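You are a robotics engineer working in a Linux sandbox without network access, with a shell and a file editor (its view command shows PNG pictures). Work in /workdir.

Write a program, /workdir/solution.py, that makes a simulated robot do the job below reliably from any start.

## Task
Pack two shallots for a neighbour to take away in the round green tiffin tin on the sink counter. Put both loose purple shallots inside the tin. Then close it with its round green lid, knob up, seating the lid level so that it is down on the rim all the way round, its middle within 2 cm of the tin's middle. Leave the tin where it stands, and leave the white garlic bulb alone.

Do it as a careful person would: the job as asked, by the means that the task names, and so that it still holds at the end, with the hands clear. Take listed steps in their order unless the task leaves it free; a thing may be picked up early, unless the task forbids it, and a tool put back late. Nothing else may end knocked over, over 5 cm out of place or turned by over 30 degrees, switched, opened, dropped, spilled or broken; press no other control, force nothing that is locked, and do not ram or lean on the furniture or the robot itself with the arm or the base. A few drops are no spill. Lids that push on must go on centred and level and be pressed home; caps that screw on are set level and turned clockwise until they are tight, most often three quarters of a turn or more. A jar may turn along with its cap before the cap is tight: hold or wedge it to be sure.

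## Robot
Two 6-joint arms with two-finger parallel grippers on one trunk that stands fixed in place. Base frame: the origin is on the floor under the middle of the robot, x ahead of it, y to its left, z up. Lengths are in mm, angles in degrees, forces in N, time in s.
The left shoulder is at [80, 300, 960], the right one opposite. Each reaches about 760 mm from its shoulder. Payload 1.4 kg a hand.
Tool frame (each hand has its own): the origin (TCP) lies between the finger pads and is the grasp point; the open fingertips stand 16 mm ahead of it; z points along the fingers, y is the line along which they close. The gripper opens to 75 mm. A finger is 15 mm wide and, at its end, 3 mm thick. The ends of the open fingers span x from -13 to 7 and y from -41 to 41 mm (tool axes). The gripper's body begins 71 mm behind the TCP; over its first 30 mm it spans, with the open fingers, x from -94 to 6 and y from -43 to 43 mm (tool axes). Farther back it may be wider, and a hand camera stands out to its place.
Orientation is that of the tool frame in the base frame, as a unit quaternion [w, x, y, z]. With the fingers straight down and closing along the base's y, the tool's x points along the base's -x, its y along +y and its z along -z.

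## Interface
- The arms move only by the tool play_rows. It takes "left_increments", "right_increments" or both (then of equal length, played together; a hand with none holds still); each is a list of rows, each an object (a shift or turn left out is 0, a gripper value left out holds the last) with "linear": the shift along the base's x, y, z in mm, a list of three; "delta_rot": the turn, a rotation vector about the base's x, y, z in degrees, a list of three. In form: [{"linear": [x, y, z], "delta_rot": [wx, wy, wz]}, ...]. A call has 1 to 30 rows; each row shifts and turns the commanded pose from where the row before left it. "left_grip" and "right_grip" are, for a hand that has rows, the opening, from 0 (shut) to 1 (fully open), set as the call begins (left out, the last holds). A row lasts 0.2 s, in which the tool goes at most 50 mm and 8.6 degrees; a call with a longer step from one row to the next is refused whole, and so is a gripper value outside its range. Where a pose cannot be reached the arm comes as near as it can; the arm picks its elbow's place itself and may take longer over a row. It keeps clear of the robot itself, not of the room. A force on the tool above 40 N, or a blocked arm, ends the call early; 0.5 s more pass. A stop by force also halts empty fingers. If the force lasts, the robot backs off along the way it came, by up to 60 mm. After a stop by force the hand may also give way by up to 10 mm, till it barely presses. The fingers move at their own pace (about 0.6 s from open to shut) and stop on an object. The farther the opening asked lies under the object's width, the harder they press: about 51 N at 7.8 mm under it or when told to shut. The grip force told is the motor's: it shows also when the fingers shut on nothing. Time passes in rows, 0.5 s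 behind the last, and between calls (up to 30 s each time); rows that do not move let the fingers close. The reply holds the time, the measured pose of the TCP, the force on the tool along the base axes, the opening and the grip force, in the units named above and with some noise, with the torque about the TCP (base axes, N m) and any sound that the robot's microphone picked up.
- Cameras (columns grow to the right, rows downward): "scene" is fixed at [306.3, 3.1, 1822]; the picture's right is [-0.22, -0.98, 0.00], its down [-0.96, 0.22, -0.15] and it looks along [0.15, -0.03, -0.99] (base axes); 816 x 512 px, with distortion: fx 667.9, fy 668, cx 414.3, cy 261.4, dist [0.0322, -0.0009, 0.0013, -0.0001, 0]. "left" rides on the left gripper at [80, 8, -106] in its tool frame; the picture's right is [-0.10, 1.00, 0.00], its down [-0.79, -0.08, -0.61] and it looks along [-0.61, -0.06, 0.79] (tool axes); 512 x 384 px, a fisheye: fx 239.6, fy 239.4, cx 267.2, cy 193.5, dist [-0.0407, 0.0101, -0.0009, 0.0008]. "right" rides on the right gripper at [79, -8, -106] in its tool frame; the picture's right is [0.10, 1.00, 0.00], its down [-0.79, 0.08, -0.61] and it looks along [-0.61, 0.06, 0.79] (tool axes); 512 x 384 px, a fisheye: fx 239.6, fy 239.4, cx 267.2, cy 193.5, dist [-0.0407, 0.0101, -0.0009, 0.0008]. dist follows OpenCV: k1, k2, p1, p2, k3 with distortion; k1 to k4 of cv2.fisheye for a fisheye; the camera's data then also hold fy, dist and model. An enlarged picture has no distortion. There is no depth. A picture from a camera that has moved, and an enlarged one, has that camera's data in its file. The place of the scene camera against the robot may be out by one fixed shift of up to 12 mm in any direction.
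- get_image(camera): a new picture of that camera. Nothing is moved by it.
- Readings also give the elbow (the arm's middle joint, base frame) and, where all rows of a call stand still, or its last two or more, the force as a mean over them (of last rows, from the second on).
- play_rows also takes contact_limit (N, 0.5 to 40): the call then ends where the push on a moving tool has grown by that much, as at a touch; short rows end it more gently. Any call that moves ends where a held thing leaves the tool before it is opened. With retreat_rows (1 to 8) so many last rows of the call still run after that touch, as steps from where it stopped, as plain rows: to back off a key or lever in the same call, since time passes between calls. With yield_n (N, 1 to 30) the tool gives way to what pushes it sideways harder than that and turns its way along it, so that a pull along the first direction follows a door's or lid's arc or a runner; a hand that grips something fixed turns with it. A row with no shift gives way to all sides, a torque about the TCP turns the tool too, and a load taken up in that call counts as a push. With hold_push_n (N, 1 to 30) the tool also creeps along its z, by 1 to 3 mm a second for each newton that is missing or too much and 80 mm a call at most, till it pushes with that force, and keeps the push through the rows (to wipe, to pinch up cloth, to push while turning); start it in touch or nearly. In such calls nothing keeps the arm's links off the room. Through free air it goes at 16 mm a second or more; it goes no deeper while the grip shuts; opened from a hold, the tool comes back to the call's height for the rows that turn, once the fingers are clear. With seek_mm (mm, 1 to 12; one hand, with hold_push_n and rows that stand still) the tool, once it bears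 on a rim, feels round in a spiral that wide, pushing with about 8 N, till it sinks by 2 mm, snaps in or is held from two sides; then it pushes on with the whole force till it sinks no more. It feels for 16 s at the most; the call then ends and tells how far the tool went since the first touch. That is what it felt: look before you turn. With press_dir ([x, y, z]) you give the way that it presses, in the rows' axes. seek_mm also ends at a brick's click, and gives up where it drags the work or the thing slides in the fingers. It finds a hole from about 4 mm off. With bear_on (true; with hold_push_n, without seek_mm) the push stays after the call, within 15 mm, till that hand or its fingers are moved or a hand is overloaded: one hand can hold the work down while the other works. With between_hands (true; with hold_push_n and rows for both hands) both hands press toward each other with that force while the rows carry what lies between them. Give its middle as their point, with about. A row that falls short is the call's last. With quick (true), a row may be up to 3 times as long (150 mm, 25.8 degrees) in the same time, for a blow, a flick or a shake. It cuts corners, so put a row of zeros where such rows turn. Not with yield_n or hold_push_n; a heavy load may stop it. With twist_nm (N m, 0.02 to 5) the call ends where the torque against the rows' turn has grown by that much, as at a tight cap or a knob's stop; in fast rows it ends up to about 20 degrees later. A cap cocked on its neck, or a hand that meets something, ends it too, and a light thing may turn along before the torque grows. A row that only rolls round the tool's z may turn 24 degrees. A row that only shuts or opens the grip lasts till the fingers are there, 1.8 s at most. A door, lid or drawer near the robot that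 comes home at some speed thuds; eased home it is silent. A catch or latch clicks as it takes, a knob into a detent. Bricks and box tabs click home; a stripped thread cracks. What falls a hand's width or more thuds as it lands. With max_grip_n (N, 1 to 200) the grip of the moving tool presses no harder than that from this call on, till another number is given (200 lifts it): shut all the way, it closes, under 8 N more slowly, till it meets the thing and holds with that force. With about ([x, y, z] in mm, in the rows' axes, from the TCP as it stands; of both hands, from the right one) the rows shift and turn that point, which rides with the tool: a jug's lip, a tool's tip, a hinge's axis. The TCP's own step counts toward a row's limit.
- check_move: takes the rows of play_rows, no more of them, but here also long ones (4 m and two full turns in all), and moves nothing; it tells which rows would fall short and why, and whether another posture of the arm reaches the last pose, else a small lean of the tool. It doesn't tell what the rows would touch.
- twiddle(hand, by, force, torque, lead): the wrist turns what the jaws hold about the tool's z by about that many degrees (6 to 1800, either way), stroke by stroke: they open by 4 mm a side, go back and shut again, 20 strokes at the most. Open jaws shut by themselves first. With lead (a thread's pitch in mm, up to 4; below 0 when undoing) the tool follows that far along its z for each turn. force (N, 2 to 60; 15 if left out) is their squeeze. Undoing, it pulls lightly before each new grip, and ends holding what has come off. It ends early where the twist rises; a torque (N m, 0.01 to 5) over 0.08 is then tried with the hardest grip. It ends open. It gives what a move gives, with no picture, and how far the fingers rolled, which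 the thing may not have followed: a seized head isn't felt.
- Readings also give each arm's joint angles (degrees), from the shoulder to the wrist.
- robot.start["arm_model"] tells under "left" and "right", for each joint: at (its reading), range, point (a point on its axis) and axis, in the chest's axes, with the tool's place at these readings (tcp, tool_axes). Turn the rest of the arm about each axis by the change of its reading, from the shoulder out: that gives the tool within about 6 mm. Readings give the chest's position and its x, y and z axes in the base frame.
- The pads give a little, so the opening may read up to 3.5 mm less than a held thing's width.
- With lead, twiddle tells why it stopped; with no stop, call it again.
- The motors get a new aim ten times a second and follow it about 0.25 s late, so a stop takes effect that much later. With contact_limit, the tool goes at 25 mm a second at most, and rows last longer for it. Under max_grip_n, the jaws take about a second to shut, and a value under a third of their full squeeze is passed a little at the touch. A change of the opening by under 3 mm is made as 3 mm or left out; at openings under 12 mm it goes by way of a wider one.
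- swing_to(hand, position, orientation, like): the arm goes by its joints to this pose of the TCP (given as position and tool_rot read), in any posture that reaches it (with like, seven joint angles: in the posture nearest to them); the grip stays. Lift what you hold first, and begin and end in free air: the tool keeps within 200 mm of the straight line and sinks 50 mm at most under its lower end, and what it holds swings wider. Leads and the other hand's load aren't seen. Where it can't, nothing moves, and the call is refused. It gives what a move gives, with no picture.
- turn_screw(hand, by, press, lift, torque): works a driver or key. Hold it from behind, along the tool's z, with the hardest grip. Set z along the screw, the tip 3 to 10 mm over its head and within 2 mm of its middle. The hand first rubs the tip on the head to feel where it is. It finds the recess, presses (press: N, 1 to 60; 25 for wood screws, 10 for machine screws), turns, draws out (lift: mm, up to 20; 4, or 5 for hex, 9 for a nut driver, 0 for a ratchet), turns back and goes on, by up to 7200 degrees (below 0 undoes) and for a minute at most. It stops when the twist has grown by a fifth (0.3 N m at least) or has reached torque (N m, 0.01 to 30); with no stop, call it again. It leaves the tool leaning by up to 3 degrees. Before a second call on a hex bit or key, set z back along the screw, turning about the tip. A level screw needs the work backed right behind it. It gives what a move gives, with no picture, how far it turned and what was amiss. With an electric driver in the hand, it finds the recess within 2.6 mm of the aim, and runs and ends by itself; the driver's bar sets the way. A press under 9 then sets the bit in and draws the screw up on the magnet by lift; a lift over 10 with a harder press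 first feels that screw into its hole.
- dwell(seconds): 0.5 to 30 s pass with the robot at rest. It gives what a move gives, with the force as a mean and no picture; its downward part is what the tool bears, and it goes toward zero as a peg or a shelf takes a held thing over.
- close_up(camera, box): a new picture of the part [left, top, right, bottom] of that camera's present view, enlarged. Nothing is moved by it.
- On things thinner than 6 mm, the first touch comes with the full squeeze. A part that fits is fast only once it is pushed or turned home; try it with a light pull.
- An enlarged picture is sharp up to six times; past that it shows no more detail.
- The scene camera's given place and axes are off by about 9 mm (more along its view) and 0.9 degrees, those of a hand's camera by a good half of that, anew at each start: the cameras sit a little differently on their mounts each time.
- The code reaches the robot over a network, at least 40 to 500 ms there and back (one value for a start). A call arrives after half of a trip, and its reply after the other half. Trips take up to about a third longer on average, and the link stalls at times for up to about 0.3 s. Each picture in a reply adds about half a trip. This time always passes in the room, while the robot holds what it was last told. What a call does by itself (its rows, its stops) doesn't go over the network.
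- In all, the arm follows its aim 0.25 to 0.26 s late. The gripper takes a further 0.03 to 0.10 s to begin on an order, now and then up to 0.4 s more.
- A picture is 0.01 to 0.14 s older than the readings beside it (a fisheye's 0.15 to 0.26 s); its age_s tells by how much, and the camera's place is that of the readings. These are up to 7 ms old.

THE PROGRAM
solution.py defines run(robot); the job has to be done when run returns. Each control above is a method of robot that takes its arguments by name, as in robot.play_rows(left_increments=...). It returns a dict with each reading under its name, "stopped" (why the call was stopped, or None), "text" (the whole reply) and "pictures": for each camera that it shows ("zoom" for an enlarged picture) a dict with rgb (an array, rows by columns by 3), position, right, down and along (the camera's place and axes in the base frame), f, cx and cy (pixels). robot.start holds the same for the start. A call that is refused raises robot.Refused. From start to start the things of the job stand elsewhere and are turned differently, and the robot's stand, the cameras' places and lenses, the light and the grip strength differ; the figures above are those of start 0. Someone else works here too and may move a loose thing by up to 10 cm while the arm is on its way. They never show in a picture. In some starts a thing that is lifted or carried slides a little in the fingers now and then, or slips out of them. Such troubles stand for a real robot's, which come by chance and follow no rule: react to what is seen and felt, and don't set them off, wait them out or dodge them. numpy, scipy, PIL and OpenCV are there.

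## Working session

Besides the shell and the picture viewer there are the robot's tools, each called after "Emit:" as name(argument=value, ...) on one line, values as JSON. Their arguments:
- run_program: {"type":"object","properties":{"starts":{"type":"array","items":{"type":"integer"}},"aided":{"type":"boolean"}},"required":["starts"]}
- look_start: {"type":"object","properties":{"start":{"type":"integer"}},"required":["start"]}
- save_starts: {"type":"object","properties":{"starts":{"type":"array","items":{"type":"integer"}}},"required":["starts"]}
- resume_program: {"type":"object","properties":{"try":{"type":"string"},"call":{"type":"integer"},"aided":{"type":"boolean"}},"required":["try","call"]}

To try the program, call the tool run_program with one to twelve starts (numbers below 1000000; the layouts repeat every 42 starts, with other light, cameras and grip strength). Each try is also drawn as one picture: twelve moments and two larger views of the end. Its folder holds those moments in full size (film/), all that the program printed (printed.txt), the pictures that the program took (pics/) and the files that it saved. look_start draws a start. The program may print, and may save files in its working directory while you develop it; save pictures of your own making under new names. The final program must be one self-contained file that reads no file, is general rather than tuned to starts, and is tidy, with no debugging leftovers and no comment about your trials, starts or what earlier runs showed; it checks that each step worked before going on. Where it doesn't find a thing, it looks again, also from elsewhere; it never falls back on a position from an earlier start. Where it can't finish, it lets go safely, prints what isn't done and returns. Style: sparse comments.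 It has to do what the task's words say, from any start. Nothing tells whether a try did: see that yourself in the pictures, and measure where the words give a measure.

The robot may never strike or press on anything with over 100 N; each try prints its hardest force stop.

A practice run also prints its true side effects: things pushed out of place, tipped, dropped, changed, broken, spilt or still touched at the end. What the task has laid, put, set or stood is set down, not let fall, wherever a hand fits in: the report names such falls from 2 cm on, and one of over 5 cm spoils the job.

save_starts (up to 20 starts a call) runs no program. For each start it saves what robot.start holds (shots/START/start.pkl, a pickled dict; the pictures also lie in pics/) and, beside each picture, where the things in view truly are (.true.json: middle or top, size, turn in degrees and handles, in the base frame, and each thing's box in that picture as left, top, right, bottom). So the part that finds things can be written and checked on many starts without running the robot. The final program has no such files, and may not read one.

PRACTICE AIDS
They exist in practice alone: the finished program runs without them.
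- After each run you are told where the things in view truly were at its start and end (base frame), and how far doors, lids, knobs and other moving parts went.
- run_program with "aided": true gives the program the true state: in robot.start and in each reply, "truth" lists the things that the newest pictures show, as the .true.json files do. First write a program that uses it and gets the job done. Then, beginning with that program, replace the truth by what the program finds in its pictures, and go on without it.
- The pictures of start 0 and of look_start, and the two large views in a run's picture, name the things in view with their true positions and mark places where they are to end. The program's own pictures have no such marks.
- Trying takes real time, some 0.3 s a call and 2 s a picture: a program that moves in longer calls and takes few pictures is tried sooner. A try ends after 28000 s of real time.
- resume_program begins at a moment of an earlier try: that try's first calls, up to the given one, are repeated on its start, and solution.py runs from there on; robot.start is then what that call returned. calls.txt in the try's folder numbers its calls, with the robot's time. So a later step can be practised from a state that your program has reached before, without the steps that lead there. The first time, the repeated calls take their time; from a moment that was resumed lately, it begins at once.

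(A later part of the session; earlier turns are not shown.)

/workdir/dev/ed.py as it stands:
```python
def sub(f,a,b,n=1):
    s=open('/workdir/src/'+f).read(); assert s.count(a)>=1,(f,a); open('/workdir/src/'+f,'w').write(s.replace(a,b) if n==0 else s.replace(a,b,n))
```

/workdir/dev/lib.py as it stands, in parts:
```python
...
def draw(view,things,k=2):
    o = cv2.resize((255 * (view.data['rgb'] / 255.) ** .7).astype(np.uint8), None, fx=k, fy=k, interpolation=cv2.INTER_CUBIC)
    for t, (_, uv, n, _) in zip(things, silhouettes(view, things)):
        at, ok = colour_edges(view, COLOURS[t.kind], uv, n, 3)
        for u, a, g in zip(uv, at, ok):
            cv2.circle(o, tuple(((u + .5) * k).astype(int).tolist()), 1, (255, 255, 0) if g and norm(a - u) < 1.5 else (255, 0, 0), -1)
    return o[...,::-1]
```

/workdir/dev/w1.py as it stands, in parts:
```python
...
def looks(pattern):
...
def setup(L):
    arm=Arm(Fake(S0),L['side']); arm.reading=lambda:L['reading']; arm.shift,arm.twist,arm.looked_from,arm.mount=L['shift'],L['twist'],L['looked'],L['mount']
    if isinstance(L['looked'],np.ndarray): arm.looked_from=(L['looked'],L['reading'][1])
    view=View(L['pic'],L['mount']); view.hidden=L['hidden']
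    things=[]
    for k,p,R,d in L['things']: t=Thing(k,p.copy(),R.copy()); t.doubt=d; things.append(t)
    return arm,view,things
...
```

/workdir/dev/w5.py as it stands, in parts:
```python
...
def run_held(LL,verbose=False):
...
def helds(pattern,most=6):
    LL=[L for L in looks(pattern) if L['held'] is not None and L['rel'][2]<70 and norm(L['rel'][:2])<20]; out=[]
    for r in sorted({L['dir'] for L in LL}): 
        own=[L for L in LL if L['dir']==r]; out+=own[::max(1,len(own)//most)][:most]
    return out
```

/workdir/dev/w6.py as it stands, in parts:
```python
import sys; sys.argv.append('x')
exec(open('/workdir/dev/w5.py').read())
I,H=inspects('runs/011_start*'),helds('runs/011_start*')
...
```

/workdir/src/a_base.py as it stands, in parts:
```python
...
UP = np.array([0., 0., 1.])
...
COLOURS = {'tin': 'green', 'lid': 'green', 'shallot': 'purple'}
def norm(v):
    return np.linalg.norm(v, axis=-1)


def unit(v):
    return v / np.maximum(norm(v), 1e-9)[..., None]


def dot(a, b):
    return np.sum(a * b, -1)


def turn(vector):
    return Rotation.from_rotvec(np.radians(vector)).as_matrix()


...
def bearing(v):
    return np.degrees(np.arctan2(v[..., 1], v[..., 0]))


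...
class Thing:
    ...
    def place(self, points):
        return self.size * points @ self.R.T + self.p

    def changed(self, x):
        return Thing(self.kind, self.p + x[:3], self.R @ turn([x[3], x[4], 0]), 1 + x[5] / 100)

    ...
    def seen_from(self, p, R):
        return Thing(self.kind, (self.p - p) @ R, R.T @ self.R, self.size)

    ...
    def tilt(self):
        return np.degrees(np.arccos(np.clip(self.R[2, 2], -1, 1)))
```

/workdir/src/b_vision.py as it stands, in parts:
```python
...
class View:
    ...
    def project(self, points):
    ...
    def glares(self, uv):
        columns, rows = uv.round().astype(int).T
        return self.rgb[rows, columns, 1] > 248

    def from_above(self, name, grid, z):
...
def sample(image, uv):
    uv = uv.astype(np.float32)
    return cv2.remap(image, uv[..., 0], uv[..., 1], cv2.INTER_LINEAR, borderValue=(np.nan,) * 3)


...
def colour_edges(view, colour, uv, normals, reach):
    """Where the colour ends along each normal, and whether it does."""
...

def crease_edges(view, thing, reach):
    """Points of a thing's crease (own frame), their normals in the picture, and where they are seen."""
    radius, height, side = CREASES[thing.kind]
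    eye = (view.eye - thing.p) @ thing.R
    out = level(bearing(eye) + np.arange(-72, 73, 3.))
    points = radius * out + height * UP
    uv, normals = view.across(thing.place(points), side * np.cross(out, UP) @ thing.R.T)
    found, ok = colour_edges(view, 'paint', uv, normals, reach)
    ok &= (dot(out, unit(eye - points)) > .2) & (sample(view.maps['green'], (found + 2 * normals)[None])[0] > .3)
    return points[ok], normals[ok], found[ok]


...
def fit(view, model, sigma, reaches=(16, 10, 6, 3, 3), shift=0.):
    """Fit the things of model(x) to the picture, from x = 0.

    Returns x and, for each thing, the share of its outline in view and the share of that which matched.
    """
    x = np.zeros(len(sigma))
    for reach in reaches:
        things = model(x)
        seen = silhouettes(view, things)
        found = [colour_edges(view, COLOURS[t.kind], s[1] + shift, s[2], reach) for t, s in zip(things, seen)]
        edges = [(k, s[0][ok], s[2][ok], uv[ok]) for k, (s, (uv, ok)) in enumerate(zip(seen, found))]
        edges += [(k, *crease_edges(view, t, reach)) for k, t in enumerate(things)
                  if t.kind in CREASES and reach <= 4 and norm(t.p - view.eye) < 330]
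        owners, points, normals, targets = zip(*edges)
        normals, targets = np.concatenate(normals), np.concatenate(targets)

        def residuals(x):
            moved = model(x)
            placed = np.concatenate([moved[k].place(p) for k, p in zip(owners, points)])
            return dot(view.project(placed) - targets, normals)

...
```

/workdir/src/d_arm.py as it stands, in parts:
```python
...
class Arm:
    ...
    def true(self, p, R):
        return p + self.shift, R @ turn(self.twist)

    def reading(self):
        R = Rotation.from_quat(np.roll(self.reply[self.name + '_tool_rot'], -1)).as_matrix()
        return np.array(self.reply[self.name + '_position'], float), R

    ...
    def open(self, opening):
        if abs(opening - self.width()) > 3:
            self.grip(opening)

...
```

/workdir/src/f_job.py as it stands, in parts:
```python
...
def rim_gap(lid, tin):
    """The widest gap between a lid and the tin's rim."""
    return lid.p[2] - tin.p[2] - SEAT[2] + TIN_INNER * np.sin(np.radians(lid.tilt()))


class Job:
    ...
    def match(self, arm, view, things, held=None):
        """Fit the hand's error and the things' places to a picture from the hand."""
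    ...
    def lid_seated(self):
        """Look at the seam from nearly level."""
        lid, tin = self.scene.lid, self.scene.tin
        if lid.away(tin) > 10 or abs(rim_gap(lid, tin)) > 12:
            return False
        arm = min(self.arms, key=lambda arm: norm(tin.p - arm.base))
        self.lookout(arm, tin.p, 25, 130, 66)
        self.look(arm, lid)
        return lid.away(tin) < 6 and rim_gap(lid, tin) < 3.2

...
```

View /tmp/m.jpg

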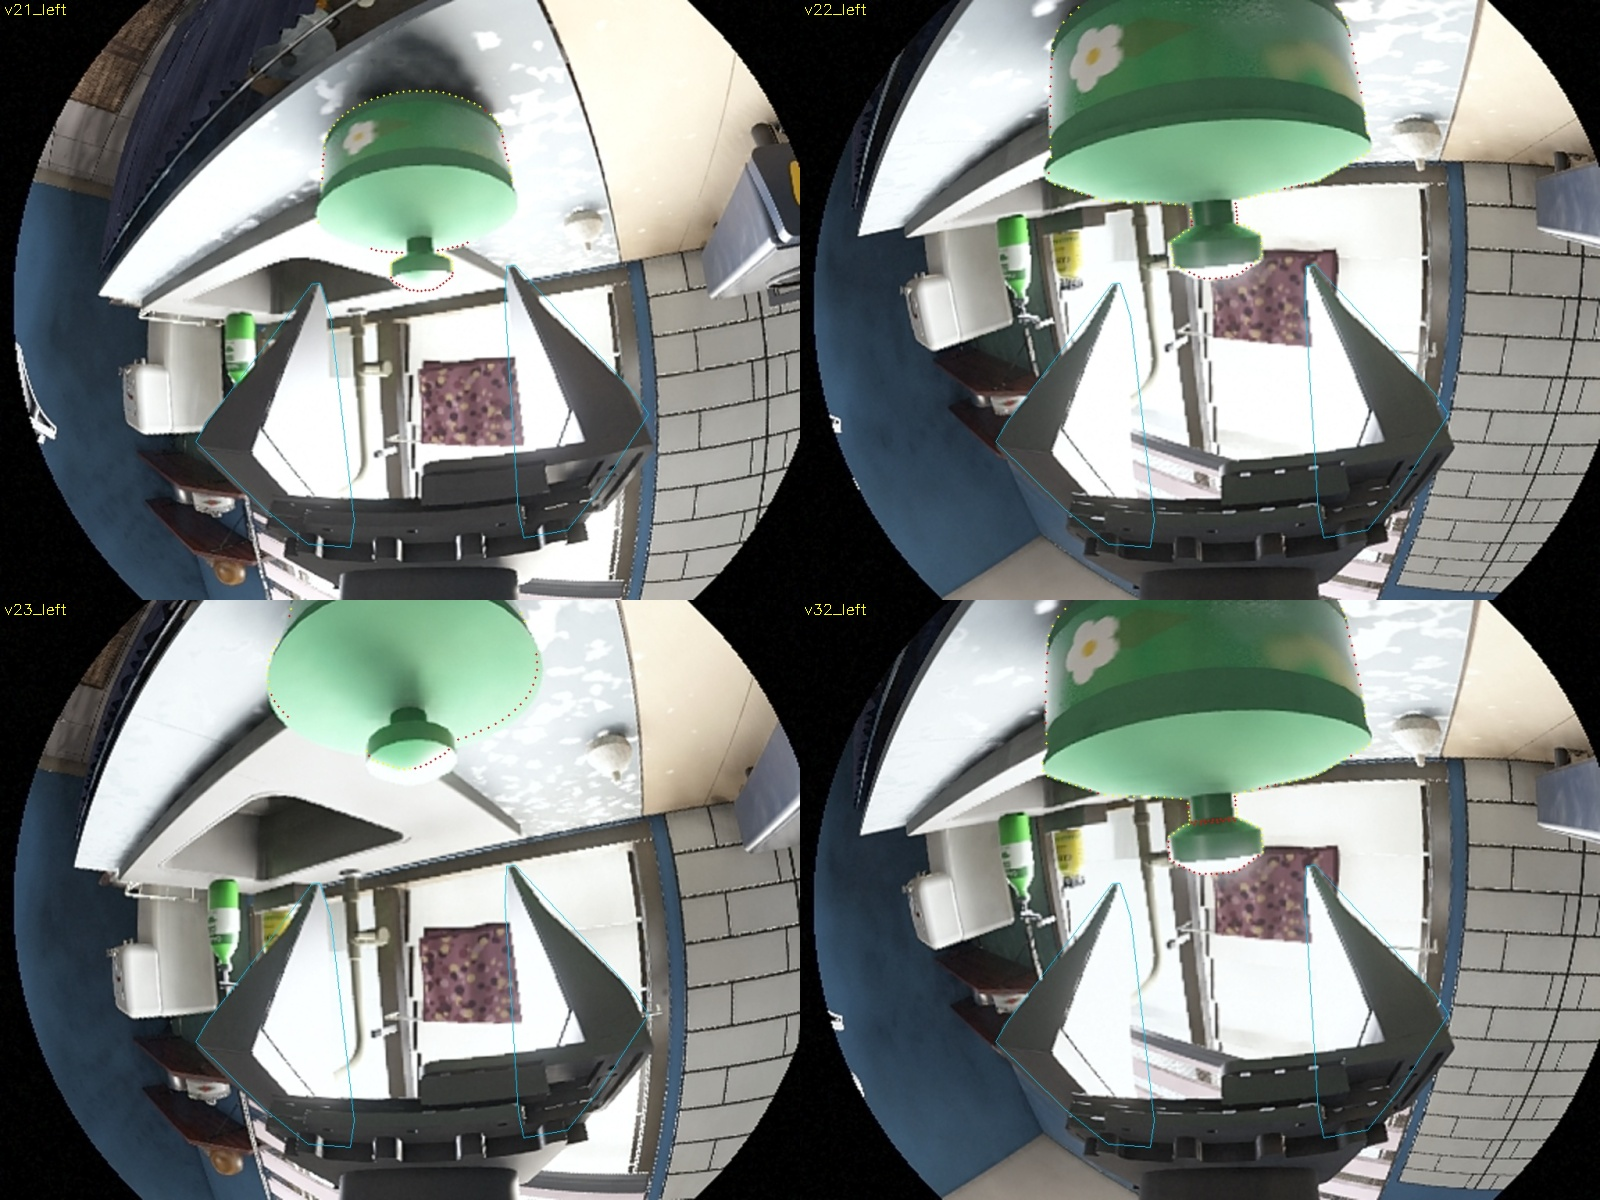

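```bash
cd /workdir; cat dev/lib.py; echo ------; cat dev/w1.py; echo ------; cat dev/w3.py; echo -----; cat dev/w5.py; nproc
```

```text
import glob,pickle,json,time,sys
for f in sorted(glob.glob('/workdir/src/*.py')): exec(compile(open(f).read(),f,'exec'))
np.set_printoptions(suppress=True,linewidth=200,precision=2)
def load(i):
    s=pickle.load(open(f'/workdir/shots/{i}/start.pkl','rb')); t=json.load(open(f'/workdir/shots/{i}/pics/000_scene.true.json'))['things']
    return s,t
def shift(t):
    for x in t:
        if x['name']=='garlic bulb': return np.array(x['centre'][:2])-[750,30]
        if x['name']=='right stove knob': return np.array(x['centre'][:2])-[564,353]
def tr(t,name): return [np.array(x['centre']) for x in t if x['name']==name and 'centre' in x]
class Fake:
    def __init__(s,st): s.start=st
def truescene(t):
    sc=Scene();d=shift(t);d=np.zeros(2) if d is None else d
    sc.corner=np.r_[d+[424.5,67.5],860];sc.garlic=Thing('garlic',np.r_[d+[750,30],860])
    sc.tin=Thing('tin',np.r_[tr(t,'tiffin tin')[0][:2],860]);sc.lid=Thing('lid',np.r_[tr(t,'tiffin lid')[0][:2],860])
    sc.loose=[Thing('shallot',np.r_[c[:2],860]) for c in tr(t,'shallot')]
    return sc
def pic(path):
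    j=json.load(open(path+'.json')); j['rgb']=cv2.imread(path+'.png')[...,::-1].copy(); return j
def draw(view,things,k=2):
    o = cv2.resize((255 * (view.data['rgb'] / 255.) ** .7).astype(np.uint8), None, fx=k, fy=k, interpolation=cv2.INTER_CUBIC)
    for t, (_, uv, n, _) in zip(things, silhouettes(view, things)):
        at, ok = colour_edges(view, COLOURS[t.kind], uv, n, 3)
        for u, a, g in zip(uv, at, ok):
            cv2.circle(o, tuple(((u + .5) * k).astype(int).tolist()), 1, (255, 255, 0) if g and norm(a - u) < 1.5 else (255, 0, 0), -1)
    return o[...,::-1]
------
exec(open('/workdir/dev/lib.py').read())
def looks(pattern):
    for d in sorted(glob.glob(pattern)):
        seen=set()
        for L in pickle.load(open(d+'/looks.pkl','rb'))[::-1]:
            if L['n'] in seen or not L['truth']: continue
            seen.add(L['n']); T={t['name']:t for t in L['truth'] if 'centre' in t}
            if 'tiffin lid' in T and 'tiffin tin' in T:
                L['rel']=np.array(T['tiffin lid']['centre'])-T['tiffin tin']['centre']+[0,0,1.5]; L['tilt']=T['tiffin lid']['tilt']; L['run']=d.split('_start')[1]; L['dir']=d
                yield L
def setup(L):
    arm=Arm(Fake(S0),L['side']); arm.reading=lambda:L['reading']; arm.shift,arm.twist,arm.looked_from,arm.mount=L['shift'],L['twist'],L['looked'],L['mount']
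    if isinstance(L['looked'],np.ndarray): arm.looked_from=(L['looked'],L['reading'][1])
    view=View(L['pic'],L['mount']); view.hidden=L['hidden']
    things=[]
    for k,p,R,d in L['things']: t=Thing(k,p.copy(),R.copy()); t.doubt=d; things.append(t)
    return arm,view,things
S0=load(0)[0]; job=Job(Fake(S0))
def inspects(pattern): return [L for L in looks(pattern) if L['held'] is None and L['rel'][2]>50 and (L['reading'][0]+L['shift'])[2]>990 and norm((L['reading'][0]+L['shift']-L['things'][0][1])[:2])>60]
------
exec(open('/workdir/dev/w1.py').read())
def run_insp(LL,verbose=True):
    E=[]
    for L in LL:
        arm,view,things=setup(L)
        x,_,sh,m=job.match(arm,view,things)
        p,R=arm.reading(); hand=arm.true(p+x[:3],R)[0],R@turn(arm.twist+x[3:6])
        T=[t.changed(c) for t,c in zip(things,x[6:].reshape(-1,6))]
        h=bearing(T[0].p-arm.base); e=(T[1].p-T[0].p-L['rel'])@turn([0,0,h]); tv=turn_vector(T[1].R)@turn([0,0,h])
        cr=[]
        for t in T:
            t=t.seen_from(*hand); pts,n,f=crease_edges(view,t,4); cr+=[len(pts),np.median(dot(view.project(t.place(pts))-f,n)) if len(pts) else 0]
        E.append([*e,*tv[:2],rim_gap(T[1],T[0]),L['tilt']])
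        if verbose: print(L['run'],L['n'],'err',e,'tilt',tv[:2],L['tilt'],'gap %.1f'%rim_gap(T[1],T[0]),'dtw',x[3:6],'cr',np.array(cr))
    E=np.array(E); s=E[E[:,-1]<1]; print('mean',s.mean(0),'std',s.std(0),'gap',s[:,5].min().round(1),s[:,5].max().round(1),'bad',E[E[:,-1]>=1,5])
if __name__=='__main__' and len(sys.argv)==1: run_insp(inspects('runs/011_start*'))
-----
exec(open('/workdir/dev/w3.py').read())
def run_held(LL,verbose=False):
    E=[]
    for L in LL:
        arm,view,things=setup(L); held=Thing('lid',*L['held'])
        x,_,sh,m=job.match(arm,view,things,held)
        p,R=arm.reading(); p,R=arm.true(p+x[:3],R)[0],R@turn(arm.twist+x[3:6])
        tin=things[0].changed(x[6:12]); lid=Thing('lid',p+R@held.p,R@held.R)
        h=bearing(tin.p-arm.base); e=(lid.p-tin.p-L['rel'])@turn([0,0,h])
        E.append([*e,lid.tilt()-L['tilt'],int(L['run'])])
    E=np.array(E); print('held mean',E[:,:4].mean(0),'std',E[:,:4].std(0))
    if verbose:
        for r in np.unique(E[:,4]): print(int(r),(E[:,4]==r).sum(),E[E[:,4]==r,:4].mean(0),E[E[:,4]==r,:4].std(0))
def helds(pattern,most=6):
    LL=[L for L in looks(pattern) if L['held'] is not None and L['rel'][2]<70 and norm(L['rel'][:2])<20]; out=[]
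    for r in sorted({L['dir'] for L in LL}): 
        own=[L for L in LL if L['dir']==r]; out+=own[::max(1,len(own)//most)][:most]
    return out
2
```

```bash
cd /workdir; cat > dev/x1.py <<'E'
import sys; A=sys.argv[1:]; sys.argv=['x','y']
exec(open('/workdir/dev/w5.py').read())
def ev(LL,name,verbose=False):
    E=[]
    for L in LL:
        arm,view,things=setup(L)
        x,_,sh,m=job.match(arm,view,things)
        T=[t.changed(c) for t,c in zip(things,x[6:].reshape(-1,6))]
        h=bearing(T[0].p-arm.base); e=(T[1].p-T[0].p-L['rel'])@turn([0,0,h])
        E.append([*e,T[1].tilt()-L['tilt'],rim_gap(T[1],T[0]),L['tilt']])
        if verbose: print(L['dir'][-11:],L['n'],np.array(E[-1]),np.array(sh),np.array(m))
    E=np.array(E); s=E[E[:,-1]<1]; print(name,len(E),'mean',s.mean(0)[:5],'std',s.std(0)[:5],'gap',s[:,4].min().round(1),s[:,4].max().round(1),'bad',E[E[:,-1]>=1,4])
def lean(L): return np.degrees(np.arccos(-L['reading'][1][2,2]))
ALL=[L for L in looks('runs/01[12]_start*') if L['held'] is None and L['rel'][2]>50]
far=[L for L in ALL if abs(lean(L)-42)<1.5 and norm((L['reading'][0]+L['shift']-L['things'][0][1])[:2])>50]
low=[L for L in ALL if lean(L)>64]
rest=[L for L in ALL if not any(L is x for x in far+low)]
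ev(far,'far'); ev(low,'low','v' in A); ev(rest,'rest','v' in A)
if 'h' in A: run_held(helds('runs/012_start*',3))
E
time python3 dev/x1.py v h
```

```text
far 26 mean [-0.67 -0.32  0.6   0.57  1.22] std [1.18 0.62 1.34 0.34 1.55] gap -0.7 5.3 bad [8.47]
011_start13 62 [ 1.63 -0.21  0.91  1.11  9.35  3.  ] [0.21 0.69] [0.74 0.9 ]
011_start13 61 [-0.13 -0.11  1.65  1.11 10.09  3.  ] [0.  0.6] [0.   0.84]
012_start12 22 [ 0.69 -0.23 -0.03  0.29  0.29  0.  ] [0.24 0.71] [1.   0.97]
012_start13 23 [ 0.67 -0.18 -0.02  0.03  0.01  0.  ] [0.39 0.71] [0.77 0.7 ]
012_start17 32 [ 0.26 -0.21  0.23  0.34  0.59  0.  ] [0.3  0.67] [0.48 0.56]
012_start17 22 [ 3.14 -0.24  0.19  2.98  3.41  0.  ] [0.34 0.57] [0.48 0.79]
012_start18 24 [ 0.56 -0.78  0.22  0.33  0.58  0.  ] [0.26 0.68] [1.   0.94]
012_start19 23 [ 0.59  0.19 -0.03  0.02 -0.    0.  ] [0.18 0.81] [1.  0.8]
012_start20 27 [ 1.54 -0.08 -0.32  0.24 -0.06  0.  ] [0.18 0.66] [0.38 0.79]
/012_start3 25 [ 1.31  0.32 -1.18  0.36 -0.79  0.  ] [0.21 0.73] [0.74 0.79]
012_start31 22 [ 0.19 -0.88  0.19  0.25  0.46  0.  ] [0.22 0.57] [0.8  0.91]
012_start36 22 [-0.22 -0.59  0.53  0.55  1.13  0.  ] [0.2  0.72] [0.94 0.81]
/012_start4 26 [0.69 0.52 0.01 0.39 0.43 0.  ] [0.21 0.73] [0.79 0.88]
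/012_start5 22 [ 1.78 -0.17 -0.17  0.22  0.07  0.  ] [0.29 0.72] [0.73 0.68]
/012_start7 27 [ 0.08 -0.23  1.05  0.69  1.8   0.  ] [0.24 0.71] [0.95 0.91]
low 15 mean [ 0.87 -0.2   0.05  0.52  0.61] std [0.86 0.38 0.48 0.73 1.  ] gap -0.8 3.4 bad [ 9.35 10.09]
011_start13 84 [ 0.06 -0.56  1.89  1.    2.98  0.  ] [0.2  0.65] [0.89 0.9 ]
011_start13 83 [ 0.05 -0.74  0.77  0.68  1.5   0.  ] [0.07 0.58] [1.   0.87]
011_start13 82 [ 0.96 -0.    0.35  0.29  0.66  0.  ] [0.54 0.72] [0.96 0.85]
011_start13 74 [-0.81 -0.98  1.63  0.67  2.35  0.  ] [0.21 0.65] [0.84 0.84]
011_start13 73 [-0.13 -0.75  1.62  0.76  2.45  0.  ] [0.06 0.59] [1.   0.84]
011_start13 72 [-1.68 -0.26  1.17  0.03  1.21  0.  ] [0.56 0.74] [0.94 0.86]
011_start13 45 [-0.78 -0.59  2.    1.1   3.19  0.  ] [0.2  0.64] [0.89 0.92]
011_start13 44 [-1.59 -1.31  2.48  0.89  3.45  0.  ] [0.01 0.61] [1.   0.89]
011_start13 33 [-0.85 -0.02  2.62  1.17  3.88  0.  ] [0.2  0.66] [0.89 0.9 ]
011_start13 32 [-2.44  0.28  3.23  0.8   4.1   0.  ] [0.   0.63] [0.   0.88]
011_start13 31 [-1.71 -0.13  2.15  0.41  2.59  0.  ] [0.56 0.77] [0.82 0.9 ]
011_start17 24 [ 1.71 -0.23 -1.93  0.96 -0.89  0.  ] [0.52 0.23] [0.79 0.88]
011_start19 29 [-0.37 -0.41  0.21  0.12  0.34  0.  ] [0.51 0.48] [0.96 0.89]
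011_start31 66 [-0.43 -1.46  1.07  0.98  2.13  0.  ] [0.14 0.38] [1.   0.96]
011_start31 65 [-2.47 -1.56  2.69  1.24  4.03  0.  ] [0.  0.3] [0. 1.]
011_start31 62 [-2.02 -3.16  0.86  2.62  3.69  0.  ] [0.02 0.1 ] [1. 1.]
011_start31 49 [-0.12 -0.68  0.05  0.92  1.05  0.  ] [0.17 0.39] [1.   0.98]
011_start31 48 [-0.45 -0.68  0.24  1.66  2.03  0.  ] [0.04 0.16] [1. 1.]
011_start31 40 [-0.58 -1.02  0.54  1.11  1.75  0.  ] [0.18 0.27] [1.   0.94]
011_start31 39 [-1.92 -1.39  1.62  1.6   3.35  0.  ] [0.04 0.12] [1. 1.]
011_start31 36 [-1.81 -1.87  0.9   1.32  2.33  0.  ] [0.03 0.12] [1. 1.]
011_start31 28 [-0.05 -0.96  0.86  0.65  1.56  0.  ] [0.16 0.38] [0.71 0.93]
011_start31 27 [-1.02 -1.7   1.1   0.65  1.81  0.  ] [0.04 0.28] [1. 1.]
011_start36 22 [ 1.18 -0.14 -0.81  0.62 -0.14  0.  ] [0.53 0.46] [0.88 0.94]
011_start37 23 [ 0.68 -0.13  0.13  0.12  0.25  0.  ] [0.52 0.5 ] [0.96 0.84]
/011_start7 52 [-0.8   0.48  3.05  1.54  4.71  0.  ] [0.18 0.58] [1. 1.]
/011_start7 51 [-2.75 -1.9   2.88  1.25  4.23  0.  ] [0.02 0.51] [1.   0.94]
/011_start7 35 [ 4.02 -4.25 -5.4   4.86 -0.14  0.  ] [0.4  0.42] [0.36 0.78]
/011_start7 34 [-0.21 -1.54  0.42  0.33  0.78  0.  ] [0.   0.44] [0.   0.56]
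/011_start7 26 [ 0.09 -0.22  0.31  0.25  0.57  0.  ] [0.2  0.58] [0.67 0.67]
/011_start7 25 [-0.08 -0.93  0.04  0.71  0.81  0.  ] [0.01 0.48] [1.   0.72]
012_start17 24 [ 3.97 -4.49 -7.62  4.36 -2.9   0.  ] [0.51 0.39] [0.37 0.47]
012_start17 23 [ 0.67 -3.   -7.86  4.16 -3.37  0.  ] [0.12 0.29] [0.09 0.62]
012_start17 21 [ 0.67  0.14 -1.32  0.7  -0.55  0.  ] [0.53 0.32] [0.77 0.52]
012_start19 22 [ 0.06  0.39 -0.14  0.45  0.35  0.  ] [0.52 0.53] [0.96 0.9 ]
/012_start7 26 [-0.94 -0.17  1.39  0.17  1.57  0.  ] [0.52 0.62] [0.85 0.95]
rest 36 mean [-0.33 -1.    0.37  1.14  1.6 ] std [1.48 1.17 2.52 1.13 1.85] gap -3.4 4.7 bad []
held mean [ 0.15 -0.08 -0.62  0.02] std [0.44 0.35 0.54 0.43]
real	0m6.916s
user	0m6.753s
sys	0m0.284s
```

```bash
cd /workdir; python3 - <<'E'
exec(open('/workdir/dev/ed.py').read())
sub('b_vision.py','''        columns, rows = uv.round().astype(int).T
        return self.rgb[rows, columns, 1] > 248
''','''        return sample(self.rgb, uv[None])[0, :, 1] > 248 if len(uv) else np.zeros(0, bool)
''')
sub('b_vision.py','''def crease_edges(''','''def outline_edges(view, thing, uv, normals, reach):
    """The same for a thing, whose top may go on, burnt out, beyond the end of its colour."""
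    found, ok = colour_edges(view, COLOURS[thing.kind], uv, normals, reach)
    up = unit(view.project(thing.place(30 * UP)) - view.project(thing.p))
    return found, ok & ~((normals @ up > .3) & (dot(found - uv, normals) < -1) & view.glares(found + 3 * normals))


def crease_edges(''')
sub('b_vision.py','found = [colour_edges(view, COLOURS[t.kind], s[1] + shift, s[2], reach)','found = [outline_edges(view, t, s[1] + shift, s[2], reach)')
E
python3 dev/x1.py v h | grep -E "^(far|low|rest|held)|start17|start7 |start31"
```

```text
far 26 mean [-0.68 -0.35  0.62  0.55  1.22] std [1.21 0.63 1.34 0.34 1.56] gap -0.8 5.3 bad [8.47]
012_start17 32 [ 0.29 -0.2   0.2   0.33  0.56  0.  ] [0.3  0.67] [0.48 0.54]
012_start17 22 [ 3.47 -0.3   0.06  2.93  3.23  0.  ] [0.34 0.57] [0.48 0.75]
012_start31 22 [ 0.27 -0.86  0.17  0.25  0.45  0.  ] [0.22 0.57] [0.8 0.9]
/012_start7 27 [ 0.27 -0.21  0.97  0.71  1.74  0.  ] [0.26 0.71] [0.96 0.91]
low 15 mean [ 0.91 -0.19  0.02  0.5   0.57] std [0.91 0.38 0.47 0.72 0.97] gap -0.8 3.2 bad [ 9.35 10.09]
011_start17 24 [ 1.74 -0.23 -1.87  0.88 -0.92  0.  ] [0.52 0.21] [0.79 0.91]
011_start31 66 [-0.26 -1.39  0.86  0.96  1.9   0.  ] [0.14 0.38] [1.   0.93]
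011_start31 65 [-2.42 -1.53  2.65  1.29  4.04  0.  ] [0.  0.3] [0. 1.]
011_start31 62 [-2.02 -3.04  0.85  2.53  3.59  0.  ] [0.02 0.1 ] [1. 1.]
011_start31 49 [ 0.   -0.65 -0.01  0.85  0.92  0.  ] [0.17 0.39] [0.93 1.  ]
011_start31 48 [-0.45 -0.64  0.24  1.65  2.03  0.  ] [0.04 0.17] [1. 1.]
011_start31 40 [-0.51 -0.99  0.41  1.16  1.66  0.  ] [0.18 0.27] [0.88 0.97]
011_start31 39 [-2.02 -1.56  1.6   1.82  3.57  0.  ] [0.04 0.17] [1. 1.]
011_start31 36 [-1.77 -1.78  0.93  1.17  2.2   0.  ] [0.03 0.12] [1. 1.]
011_start31 28 [-0.25 -0.96  1.03  0.67  1.76  0.  ] [0.16 0.35] [0.79 0.98]
011_start31 27 [-0.93 -1.64  1.04  0.68  1.78  0.  ] [0.04 0.27] [1. 1.]
/011_start7 52 [-0.85  0.46  3.12  1.51  4.75  0.  ] [0.18 0.58] [1. 1.]
/011_start7 51 [-2.77 -1.9   2.87  1.29  4.26  0.  ] [0.02 0.51] [1.   0.96]
/011_start7 35 [-0.85  0.41  1.46  0.36  1.85  0.  ] [0.21 0.45] [0.58 0.98]
/011_start7 34 [-0.21 -1.54  0.42  0.33  0.78  0.  ] [0.   0.44] [0.   0.56]
/011_start7 26 [ 0.09 -0.22  0.31  0.25  0.57  0.  ] [0.2  0.58] [0.67 0.67]
/011_start7 25 [-0.07 -0.94  0.02  0.72  0.8   0.  ] [0.01 0.53] [1.   0.65]
012_start17 24 [ 3.98 -4.3  -7.61  4.24 -3.03  0.  ] [0.5  0.39] [0.36 0.47]
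012_start17 23 [-0.1  -0.27 -1.07  0.89 -0.1   0.  ] [0.06 0.18] [0.4 1. ]
012_start17 21 [ 0.38 -0.47 -0.88  0.54 -0.3   0.  ] [0.53 0.22] [0.77 0.74]
/012_start7 26 [-0.99 -0.21  1.41  0.15  1.58  0.  ] [0.52 0.62] [0.87 0.97]
rest 36 mean [-0.49 -0.8   0.75  0.92  1.74] std [1.27 0.95 1.85 0.76 1.66] gap -3.0 4.8 bad []
held mean [ 0.15 -0.08 -0.62  0.02] std [0.44 0.35 0.54 0.42]
```

```bash
cd /workdir; cat > dev/x2.py <<'E'
import sys; A=sys.argv[1:]; sys.argv=['x','y']
exec(open('/workdir/dev/w5.py').read())
out=[]
for L in looks(A[0]):
    if L['n'] not in map(int,A[1:]): continue
    arm,view,things=setup(L)
    x,_,sh,m=job.match(arm,view,things)
    p,R=arm.reading(); hand=arm.true(p+x[:3],R)[0],R@turn(arm.twist+x[3:6])
    T=[t.changed(c).seen_from(*hand) for t,c in zip(things,x[6:].reshape(-1,6))]
    print(x.round(1))
    k=5; o=np.ascontiguousarray(draw(view,T,k))
    for t in T:
        pts,n,f=crease_edges(view,t,4)
        for u,g in zip(view.project(t.place(pts)),f):
            cv2.circle(o,tuple(((u+.5)*k).astype(int).tolist()),2,(255,0,0),-1); cv2.circle(o,tuple(((g+.5)*k).astype(int).tolist()),1,(255,255,255),-1)
    out.append(o[:190*k,140*k:390*k])
cv2.imwrite('/tmp/m.jpg',np.vstack(out))
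E
python3 dev/x2.py runs/012_start17 22
```

```text
[-0.7 -1.9 -3.5  0.3 -0.2 -0.5 -0.5  1.   0.   0.  -0.   0.   1.7 -0.7  1.4  0.7  2.2 -0. ]
```

View /tmp/m.jpg

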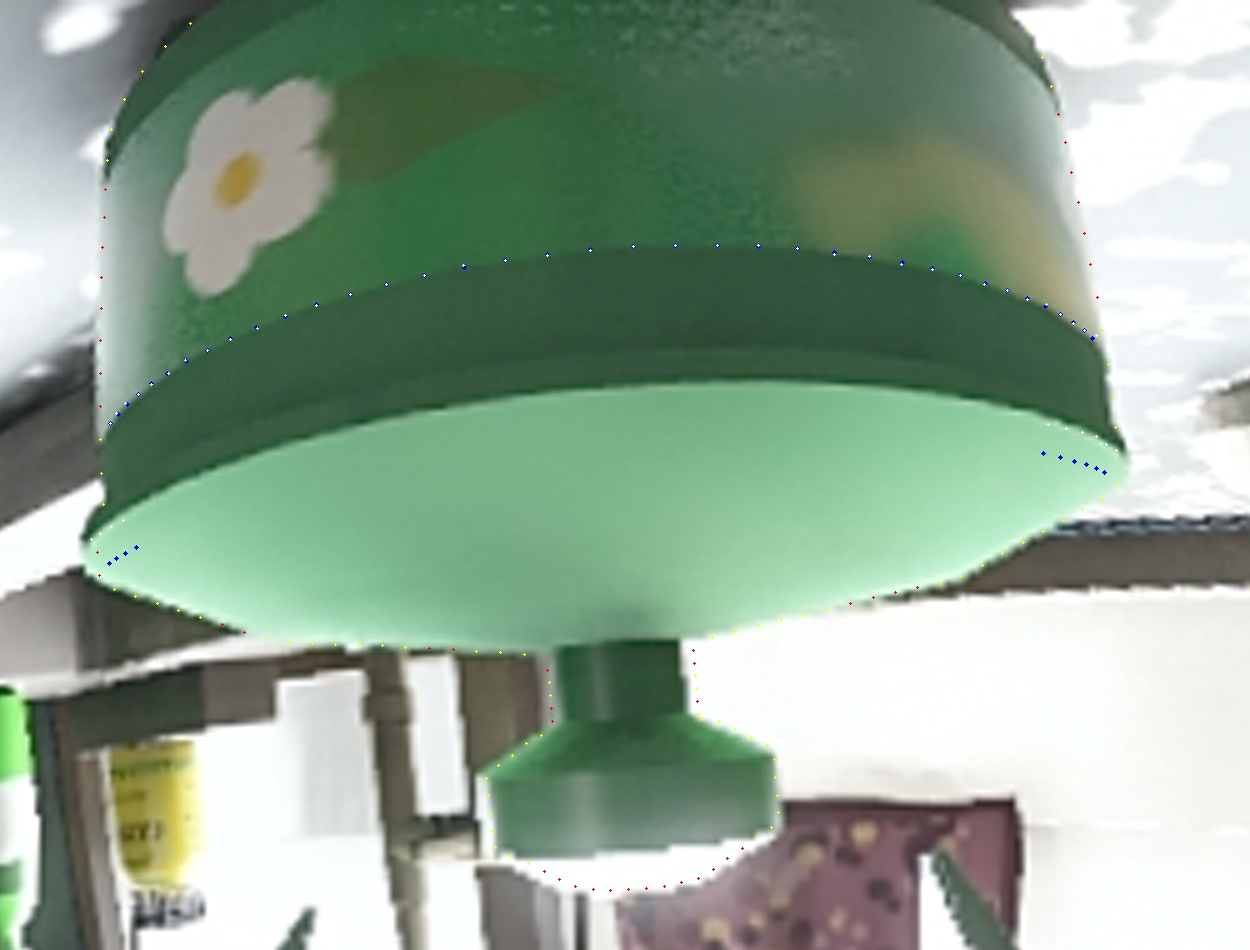

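```bash
cd /workdir; cp src/b_vision.py /tmp/b0.py; for v in "reach <= 6:reach" "reach <= 10:reach" "reach <= 20:reach" "reach <= 4:2 * reach" "reach <= 6:2 * reach" "reach <= 10:1.5 * reach"; do c=${v%%:*}; r=${v##*:}; sed "s/reach <= 4 and/$c and/; s/crease_edges(view, t, reach))/crease_edges(view, t, $r))/" /tmp/b0.py > src/b_vision.py; echo "== $v"; python3 dev/x1.py h; done; cp /tmp/b0.py src/b_vision.py
```

```text
== reach <= 6:reach
far 26 mean [-0.67 -0.33  0.63  0.55  1.23] std [1.21 0.63 1.35 0.35 1.59] gap -0.7 5.4 bad [8.31]
low 15 mean [ 0.65 -0.22  0.03  0.32  0.37] std [0.61 0.4  0.53 0.19 0.67] gap -1.0 1.9 bad [ 9.35 10.05]
rest 36 mean [-0.46 -0.72  0.75  0.91  1.74] std [1.14 0.86 1.86 0.77 1.67] gap -3.1 4.7 bad []
held mean [ 0.14 -0.08 -0.61  0.01] std [0.45 0.35 0.54 0.42]
== reach <= 10:reach
far 26 mean [-0.64 -0.34  0.62  0.56  1.22] std [1.22 0.62 1.32 0.33 1.56] gap -0.8 5.3 bad [8.26]
low 15 mean [ 0.63 -0.23  0.02  0.29  0.33] std [0.6  0.4  0.48 0.18 0.6 ] gap -0.8 1.9 bad [ 9.31 10.  ]
rest 36 mean [-0.44 -0.71  0.74  0.92  1.73] std [1.15 0.85 1.88 0.77 1.7 ] gap -3.1 4.7 bad []
held mean [ 0.14 -0.07 -0.61  0.01] std [0.45 0.34 0.53 0.42]
== reach <= 20:reach
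far 26 mean [-0.71 -0.33  0.65  0.55  1.24] std [1.21 0.62 1.34 0.33 1.56] gap -0.7 5.3 bad [8.25]
low 15 mean [ 0.63 -0.23  0.04  0.3   0.36] std [0.6  0.39 0.5  0.18 0.61] gap -0.9 1.8 bad [9.34 9.99]
rest 36 mean [-0.42 -0.73  0.75  0.9   1.72] std [1.21 0.9  1.87 0.77 1.72] gap -3.2 4.9 bad []
held mean [ 0.11 -0.08 -0.62  0.05] std [0.46 0.34 0.54 0.43]
== reach <= 4:2 * reach
far 26 mean [-0.83 -0.34  0.69  0.58  1.32] std [1.31 0.6  1.37 0.33 1.6 ] gap -0.8 5.4 bad [8.34]
low 15 mean [ 0.57 -0.26  0.02  0.29  0.33] std [0.63 0.43 0.49 0.18 0.61] gap -0.8 1.8 bad [ 9.49 10.09]
rest 36 mean [-0.44 -0.83  0.84  0.91  1.83] std [1.2  0.94 1.86 0.79 1.69] gap -3.0 4.6 bad []
held mean [ 0.14 -0.07 -0.6   0.03] std [0.46 0.35 0.54 0.43]
== reach <= 6:2 * reach
far 26 mean [-0.82 -0.33  0.73  0.56  1.33] std [1.28 0.6  1.35 0.35 1.59] gap -0.8 5.3 bad [8.38]
low 15 mean [ 0.59 -0.25  0.02  0.3   0.35] std [0.61 0.42 0.5  0.2  0.65] gap -0.8 1.9 bad [ 9.51 10.05]
rest 36 mean [-0.45 -0.75  0.85  0.9   1.82] std [1.12 0.83 1.87 0.75 1.69] gap -3.2 4.5 bad []
held mean [ 0.14 -0.07 -0.61  0.03] std [0.47 0.35 0.54 0.43]
== reach <= 10:1.5 * reach
far 26 mean [-0.85 -0.34  0.72  0.56  1.33] std [1.24 0.61 1.34 0.34 1.56] gap -0.8 5.4 bad [8.08]
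low 15 mean [ 0.63 -0.25 -0.03  0.27  0.26] std [0.61 0.41 0.51 0.17 0.62] gap -1.1 1.7 bad [ 9.48 10.  ]
rest 36 mean [-0.45 -0.77  0.83  0.89  1.79] std [1.1  0.85 1.86 0.76 1.69] gap -3.0 4.4 bad []
held mean [ 0.14 -0.07 -0.61  0.02] std [0.46 0.35 0.53 0.43]
```

```bash
cd /workdir; sed -i 's/reach <= 4 and/reach <= 10 and/' src/b_vision.py; sed -i 's/rim_gap(lid, tin) < 3.2/rim_gap(lid, tin) < 3.5/' src/f_job.py; awk 'length>120{print FILENAME": "FNR": "length}' src/*.py; for s in 20 3; do echo "## $s"; awk '/grip \(0, 45/{f=1} f' runs/012_start$s/dbg.txt | grep -E "glide|held|travel" | sed -E 's/ +/ /g; s/held \[[^]]*\] moved \[[^]]*\]//' | cut -c1-170 | head -18; done
```

```text
src/c_find.py: 76: 121
src/c_find.py: 150: 124
src/d_arm.py: 142: 126
src/d_arm.py: 234: 124
src/d_arm.py: 252: 127
src/e_plan.py: 38: 121
src/e_plan.py: 73: 122
src/e_plan.py: 111: 122
## 20
 glide t 207.1 to [468.2 193.2 934.9] err [-0.6 -2.2 1.3] [-0.2 0.2 -0. ] F [-0.4, 0.5, -2.5] w 38.9 calls 1
 glide t 209.0 to [468.2 193.3 973.4] err [ 0.2 -0.4 -0.3] [-0.2 0.2 0.2] F [1.0, 0.2, -3.5] w 38.9 calls 1
  lid-tin [-97.5 161.2 70. ] tilt 0.6 gap 16.1
 travel left t 214.3 at [ 566.6 31.8 1008.8] dq [-0.1 0.6 -1.4 0.8 0.3 -0.2] w 38.9
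  lid-tin [ 4.1 3.3 104.1] tilt 0.2 gap 49.8
 glide t 216.9 to [565.1 31.4 985.4] err [-0.3 -0.8 -3.5] [0.5 0.6 0.2] F [8.2, -3.3, 1.2] w 38.9 calls 1
 glide t 218.3 to [565.1 31.4 975.4] err [-1.1 1. 1.2] [0.4 0.4 0.2] F [7.0, -3.2, 0.8] w 38.9 calls 1
  lid-tin [-2. 0.4 72.3] tilt 0.8 gap 18.7
 glide t 224.2 to [565.6 32.3 967.2] err [-3.4 2.1 -4.9] [0.5 1.1 0.1] F [0.4, -1.0, -1.6] w 38.9 calls 4
  lid-tin [-4.2 2.2 58.8] tilt 1.3 gap 5.7
 glide t 227.4 to [565.5 32.6 967.2] err [ 0.2 0.5 -1.1] [0. 0. 0.] F [0.6, -0.6, -0.4] w 38.9 calls 2
  lid-tin [ 0.4 -0.5 63.2] tilt 0.1 gap 8.8
 glide t 229.5 to [565.3 33.4 957.8] err [-0.4 0.3 1.3] [ 0. 0.2 -0.1] F [6.4, -3.8, 1.1] w 38.9 calls 1
 glide t 230.7 to [565.3 33.4 955.8] err [-0.9 0.7 2. ] [ 0. -0.1 -0.2] F [7.2, -3.4, 1.5] w 38.9 calls 1
  lid-tin [-1.3 0.6 54. ] tilt 0.2 gap -0.3
 glide t 234.5 to [565.5 33.6 980.5] err [ 0. -0.3 -4.5] [ 0. 0.2 -0. ] F [-9.9, 4.6, -2.6] w 74.9 calls 1
 glide t 236.1 to [ 565.6 33.7 1008. ] err [ 1.1 -0.8 -3.8] [-0. -0. 0.] F [-7.7, 4.5, -2.9] w 74.9 calls 1
 travel left t 242.7 at [ 277.4 466.4 1003.5] dq [-0.5 -0.9 0.2 -0.7 0.4 -0.2] w 74.9
## 3
 glide t 242.0 to [545.9 109.7 934.4] err [-0.2 0.6 1.3] [ 0.1 -0.2 0. ] F [-1.1, -1.6, -3.7] w 39.0 calls 1
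 glide t 243.9 to [543. 107.5 972.9] err [-0.5 0.7 -0.9] [ 0. -0.1 0.1] F [-2.3, -2.4, -1.0] w 39.0 calls 1
  lid-tin [-87.9 174.5 71.8] tilt 0.3 gap 17.7
 travel right t 249.8 at [ 624.7 -65.4 1008.2] dq [ 0.2 -0.8 0.9 -0.6 -0.4 0.1] w 39.0
  lid-tin [ -4.9 4. 109.2] tilt 0.6 gap 55.3
 glide t 253.0 to [629.8 -66. 982.9] err [-1. 1.8 0.6] [0.2 0.2 0.4] F [-4.1, -0.7, 0.2] w 39.0 calls 1
 glide t 254.8 to [629.8 -66. 972.9] err [-0.7 0.3 -1.9] [-0.1 0.5 0.1] F [6.8, 3.4, 0.6] w 39.0 calls 1
  lid-tin [-0.2 1.7 69.2] tilt 0.5 gap 15.2
 glide t 261.2 to [629.2 -67. 964.5] err [ 0.4 0.2 -6.7] [-0.1 0.3 0. ] F [-0.1, 0.1, -0.5] w 39.0 calls 4
  lid-tin [ 1. 0. 57.4] tilt 0.6 gap 3.6
 glide t 263.2 to [628.3 -66.8 955. ] err [-0.9 1.6 3.6] [-0.1 0.2 0.3] F [7.8, 3.2, 0.4] w 39.0 calls 1
 glide t 264.8 to [628.3 -66.8 953. ] err [-1.5 -1.3 2.8] [-0.1 0.3 0. ] F [8.2, 3.4, 0.3] w 39.0 calls 1
  lid-tin [-1.4 -1.3 54.8] tilt 0.2 gap 0.5
 glide t 269.0 to [626.4 -67.5 977.5] err [-1. -1.2 0.5] [0.1 0.1 0.1] F [-5.4, -1.7, -1.7] w 75.0 calls 1
 glide t 270.7 to [ 624.2 -68.1 1005. ] err [-2.4 0.8 -1.1] [0.1 0.1 0.2] F [-7.8, -3.4, -3.1] w 75.0 calls 1
 travel right t 277.3 at [ 282.1 -458.3 1008.4] dq [ 0.1 -1.3 0.5 -0.7 -0.1 0.1] w 75.0
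 travel right t 283.7 at [ 535.9 -103.5 994.5] dq [-0.1 -0.3 1.1 0.3 0.3 0.1] w 75.0
 travel right t 287.4 at [603.7 -74.3 987.3] dq [ 0.2 -0.6 1. 0.4 -0.2 -0.2] w 75.0
```

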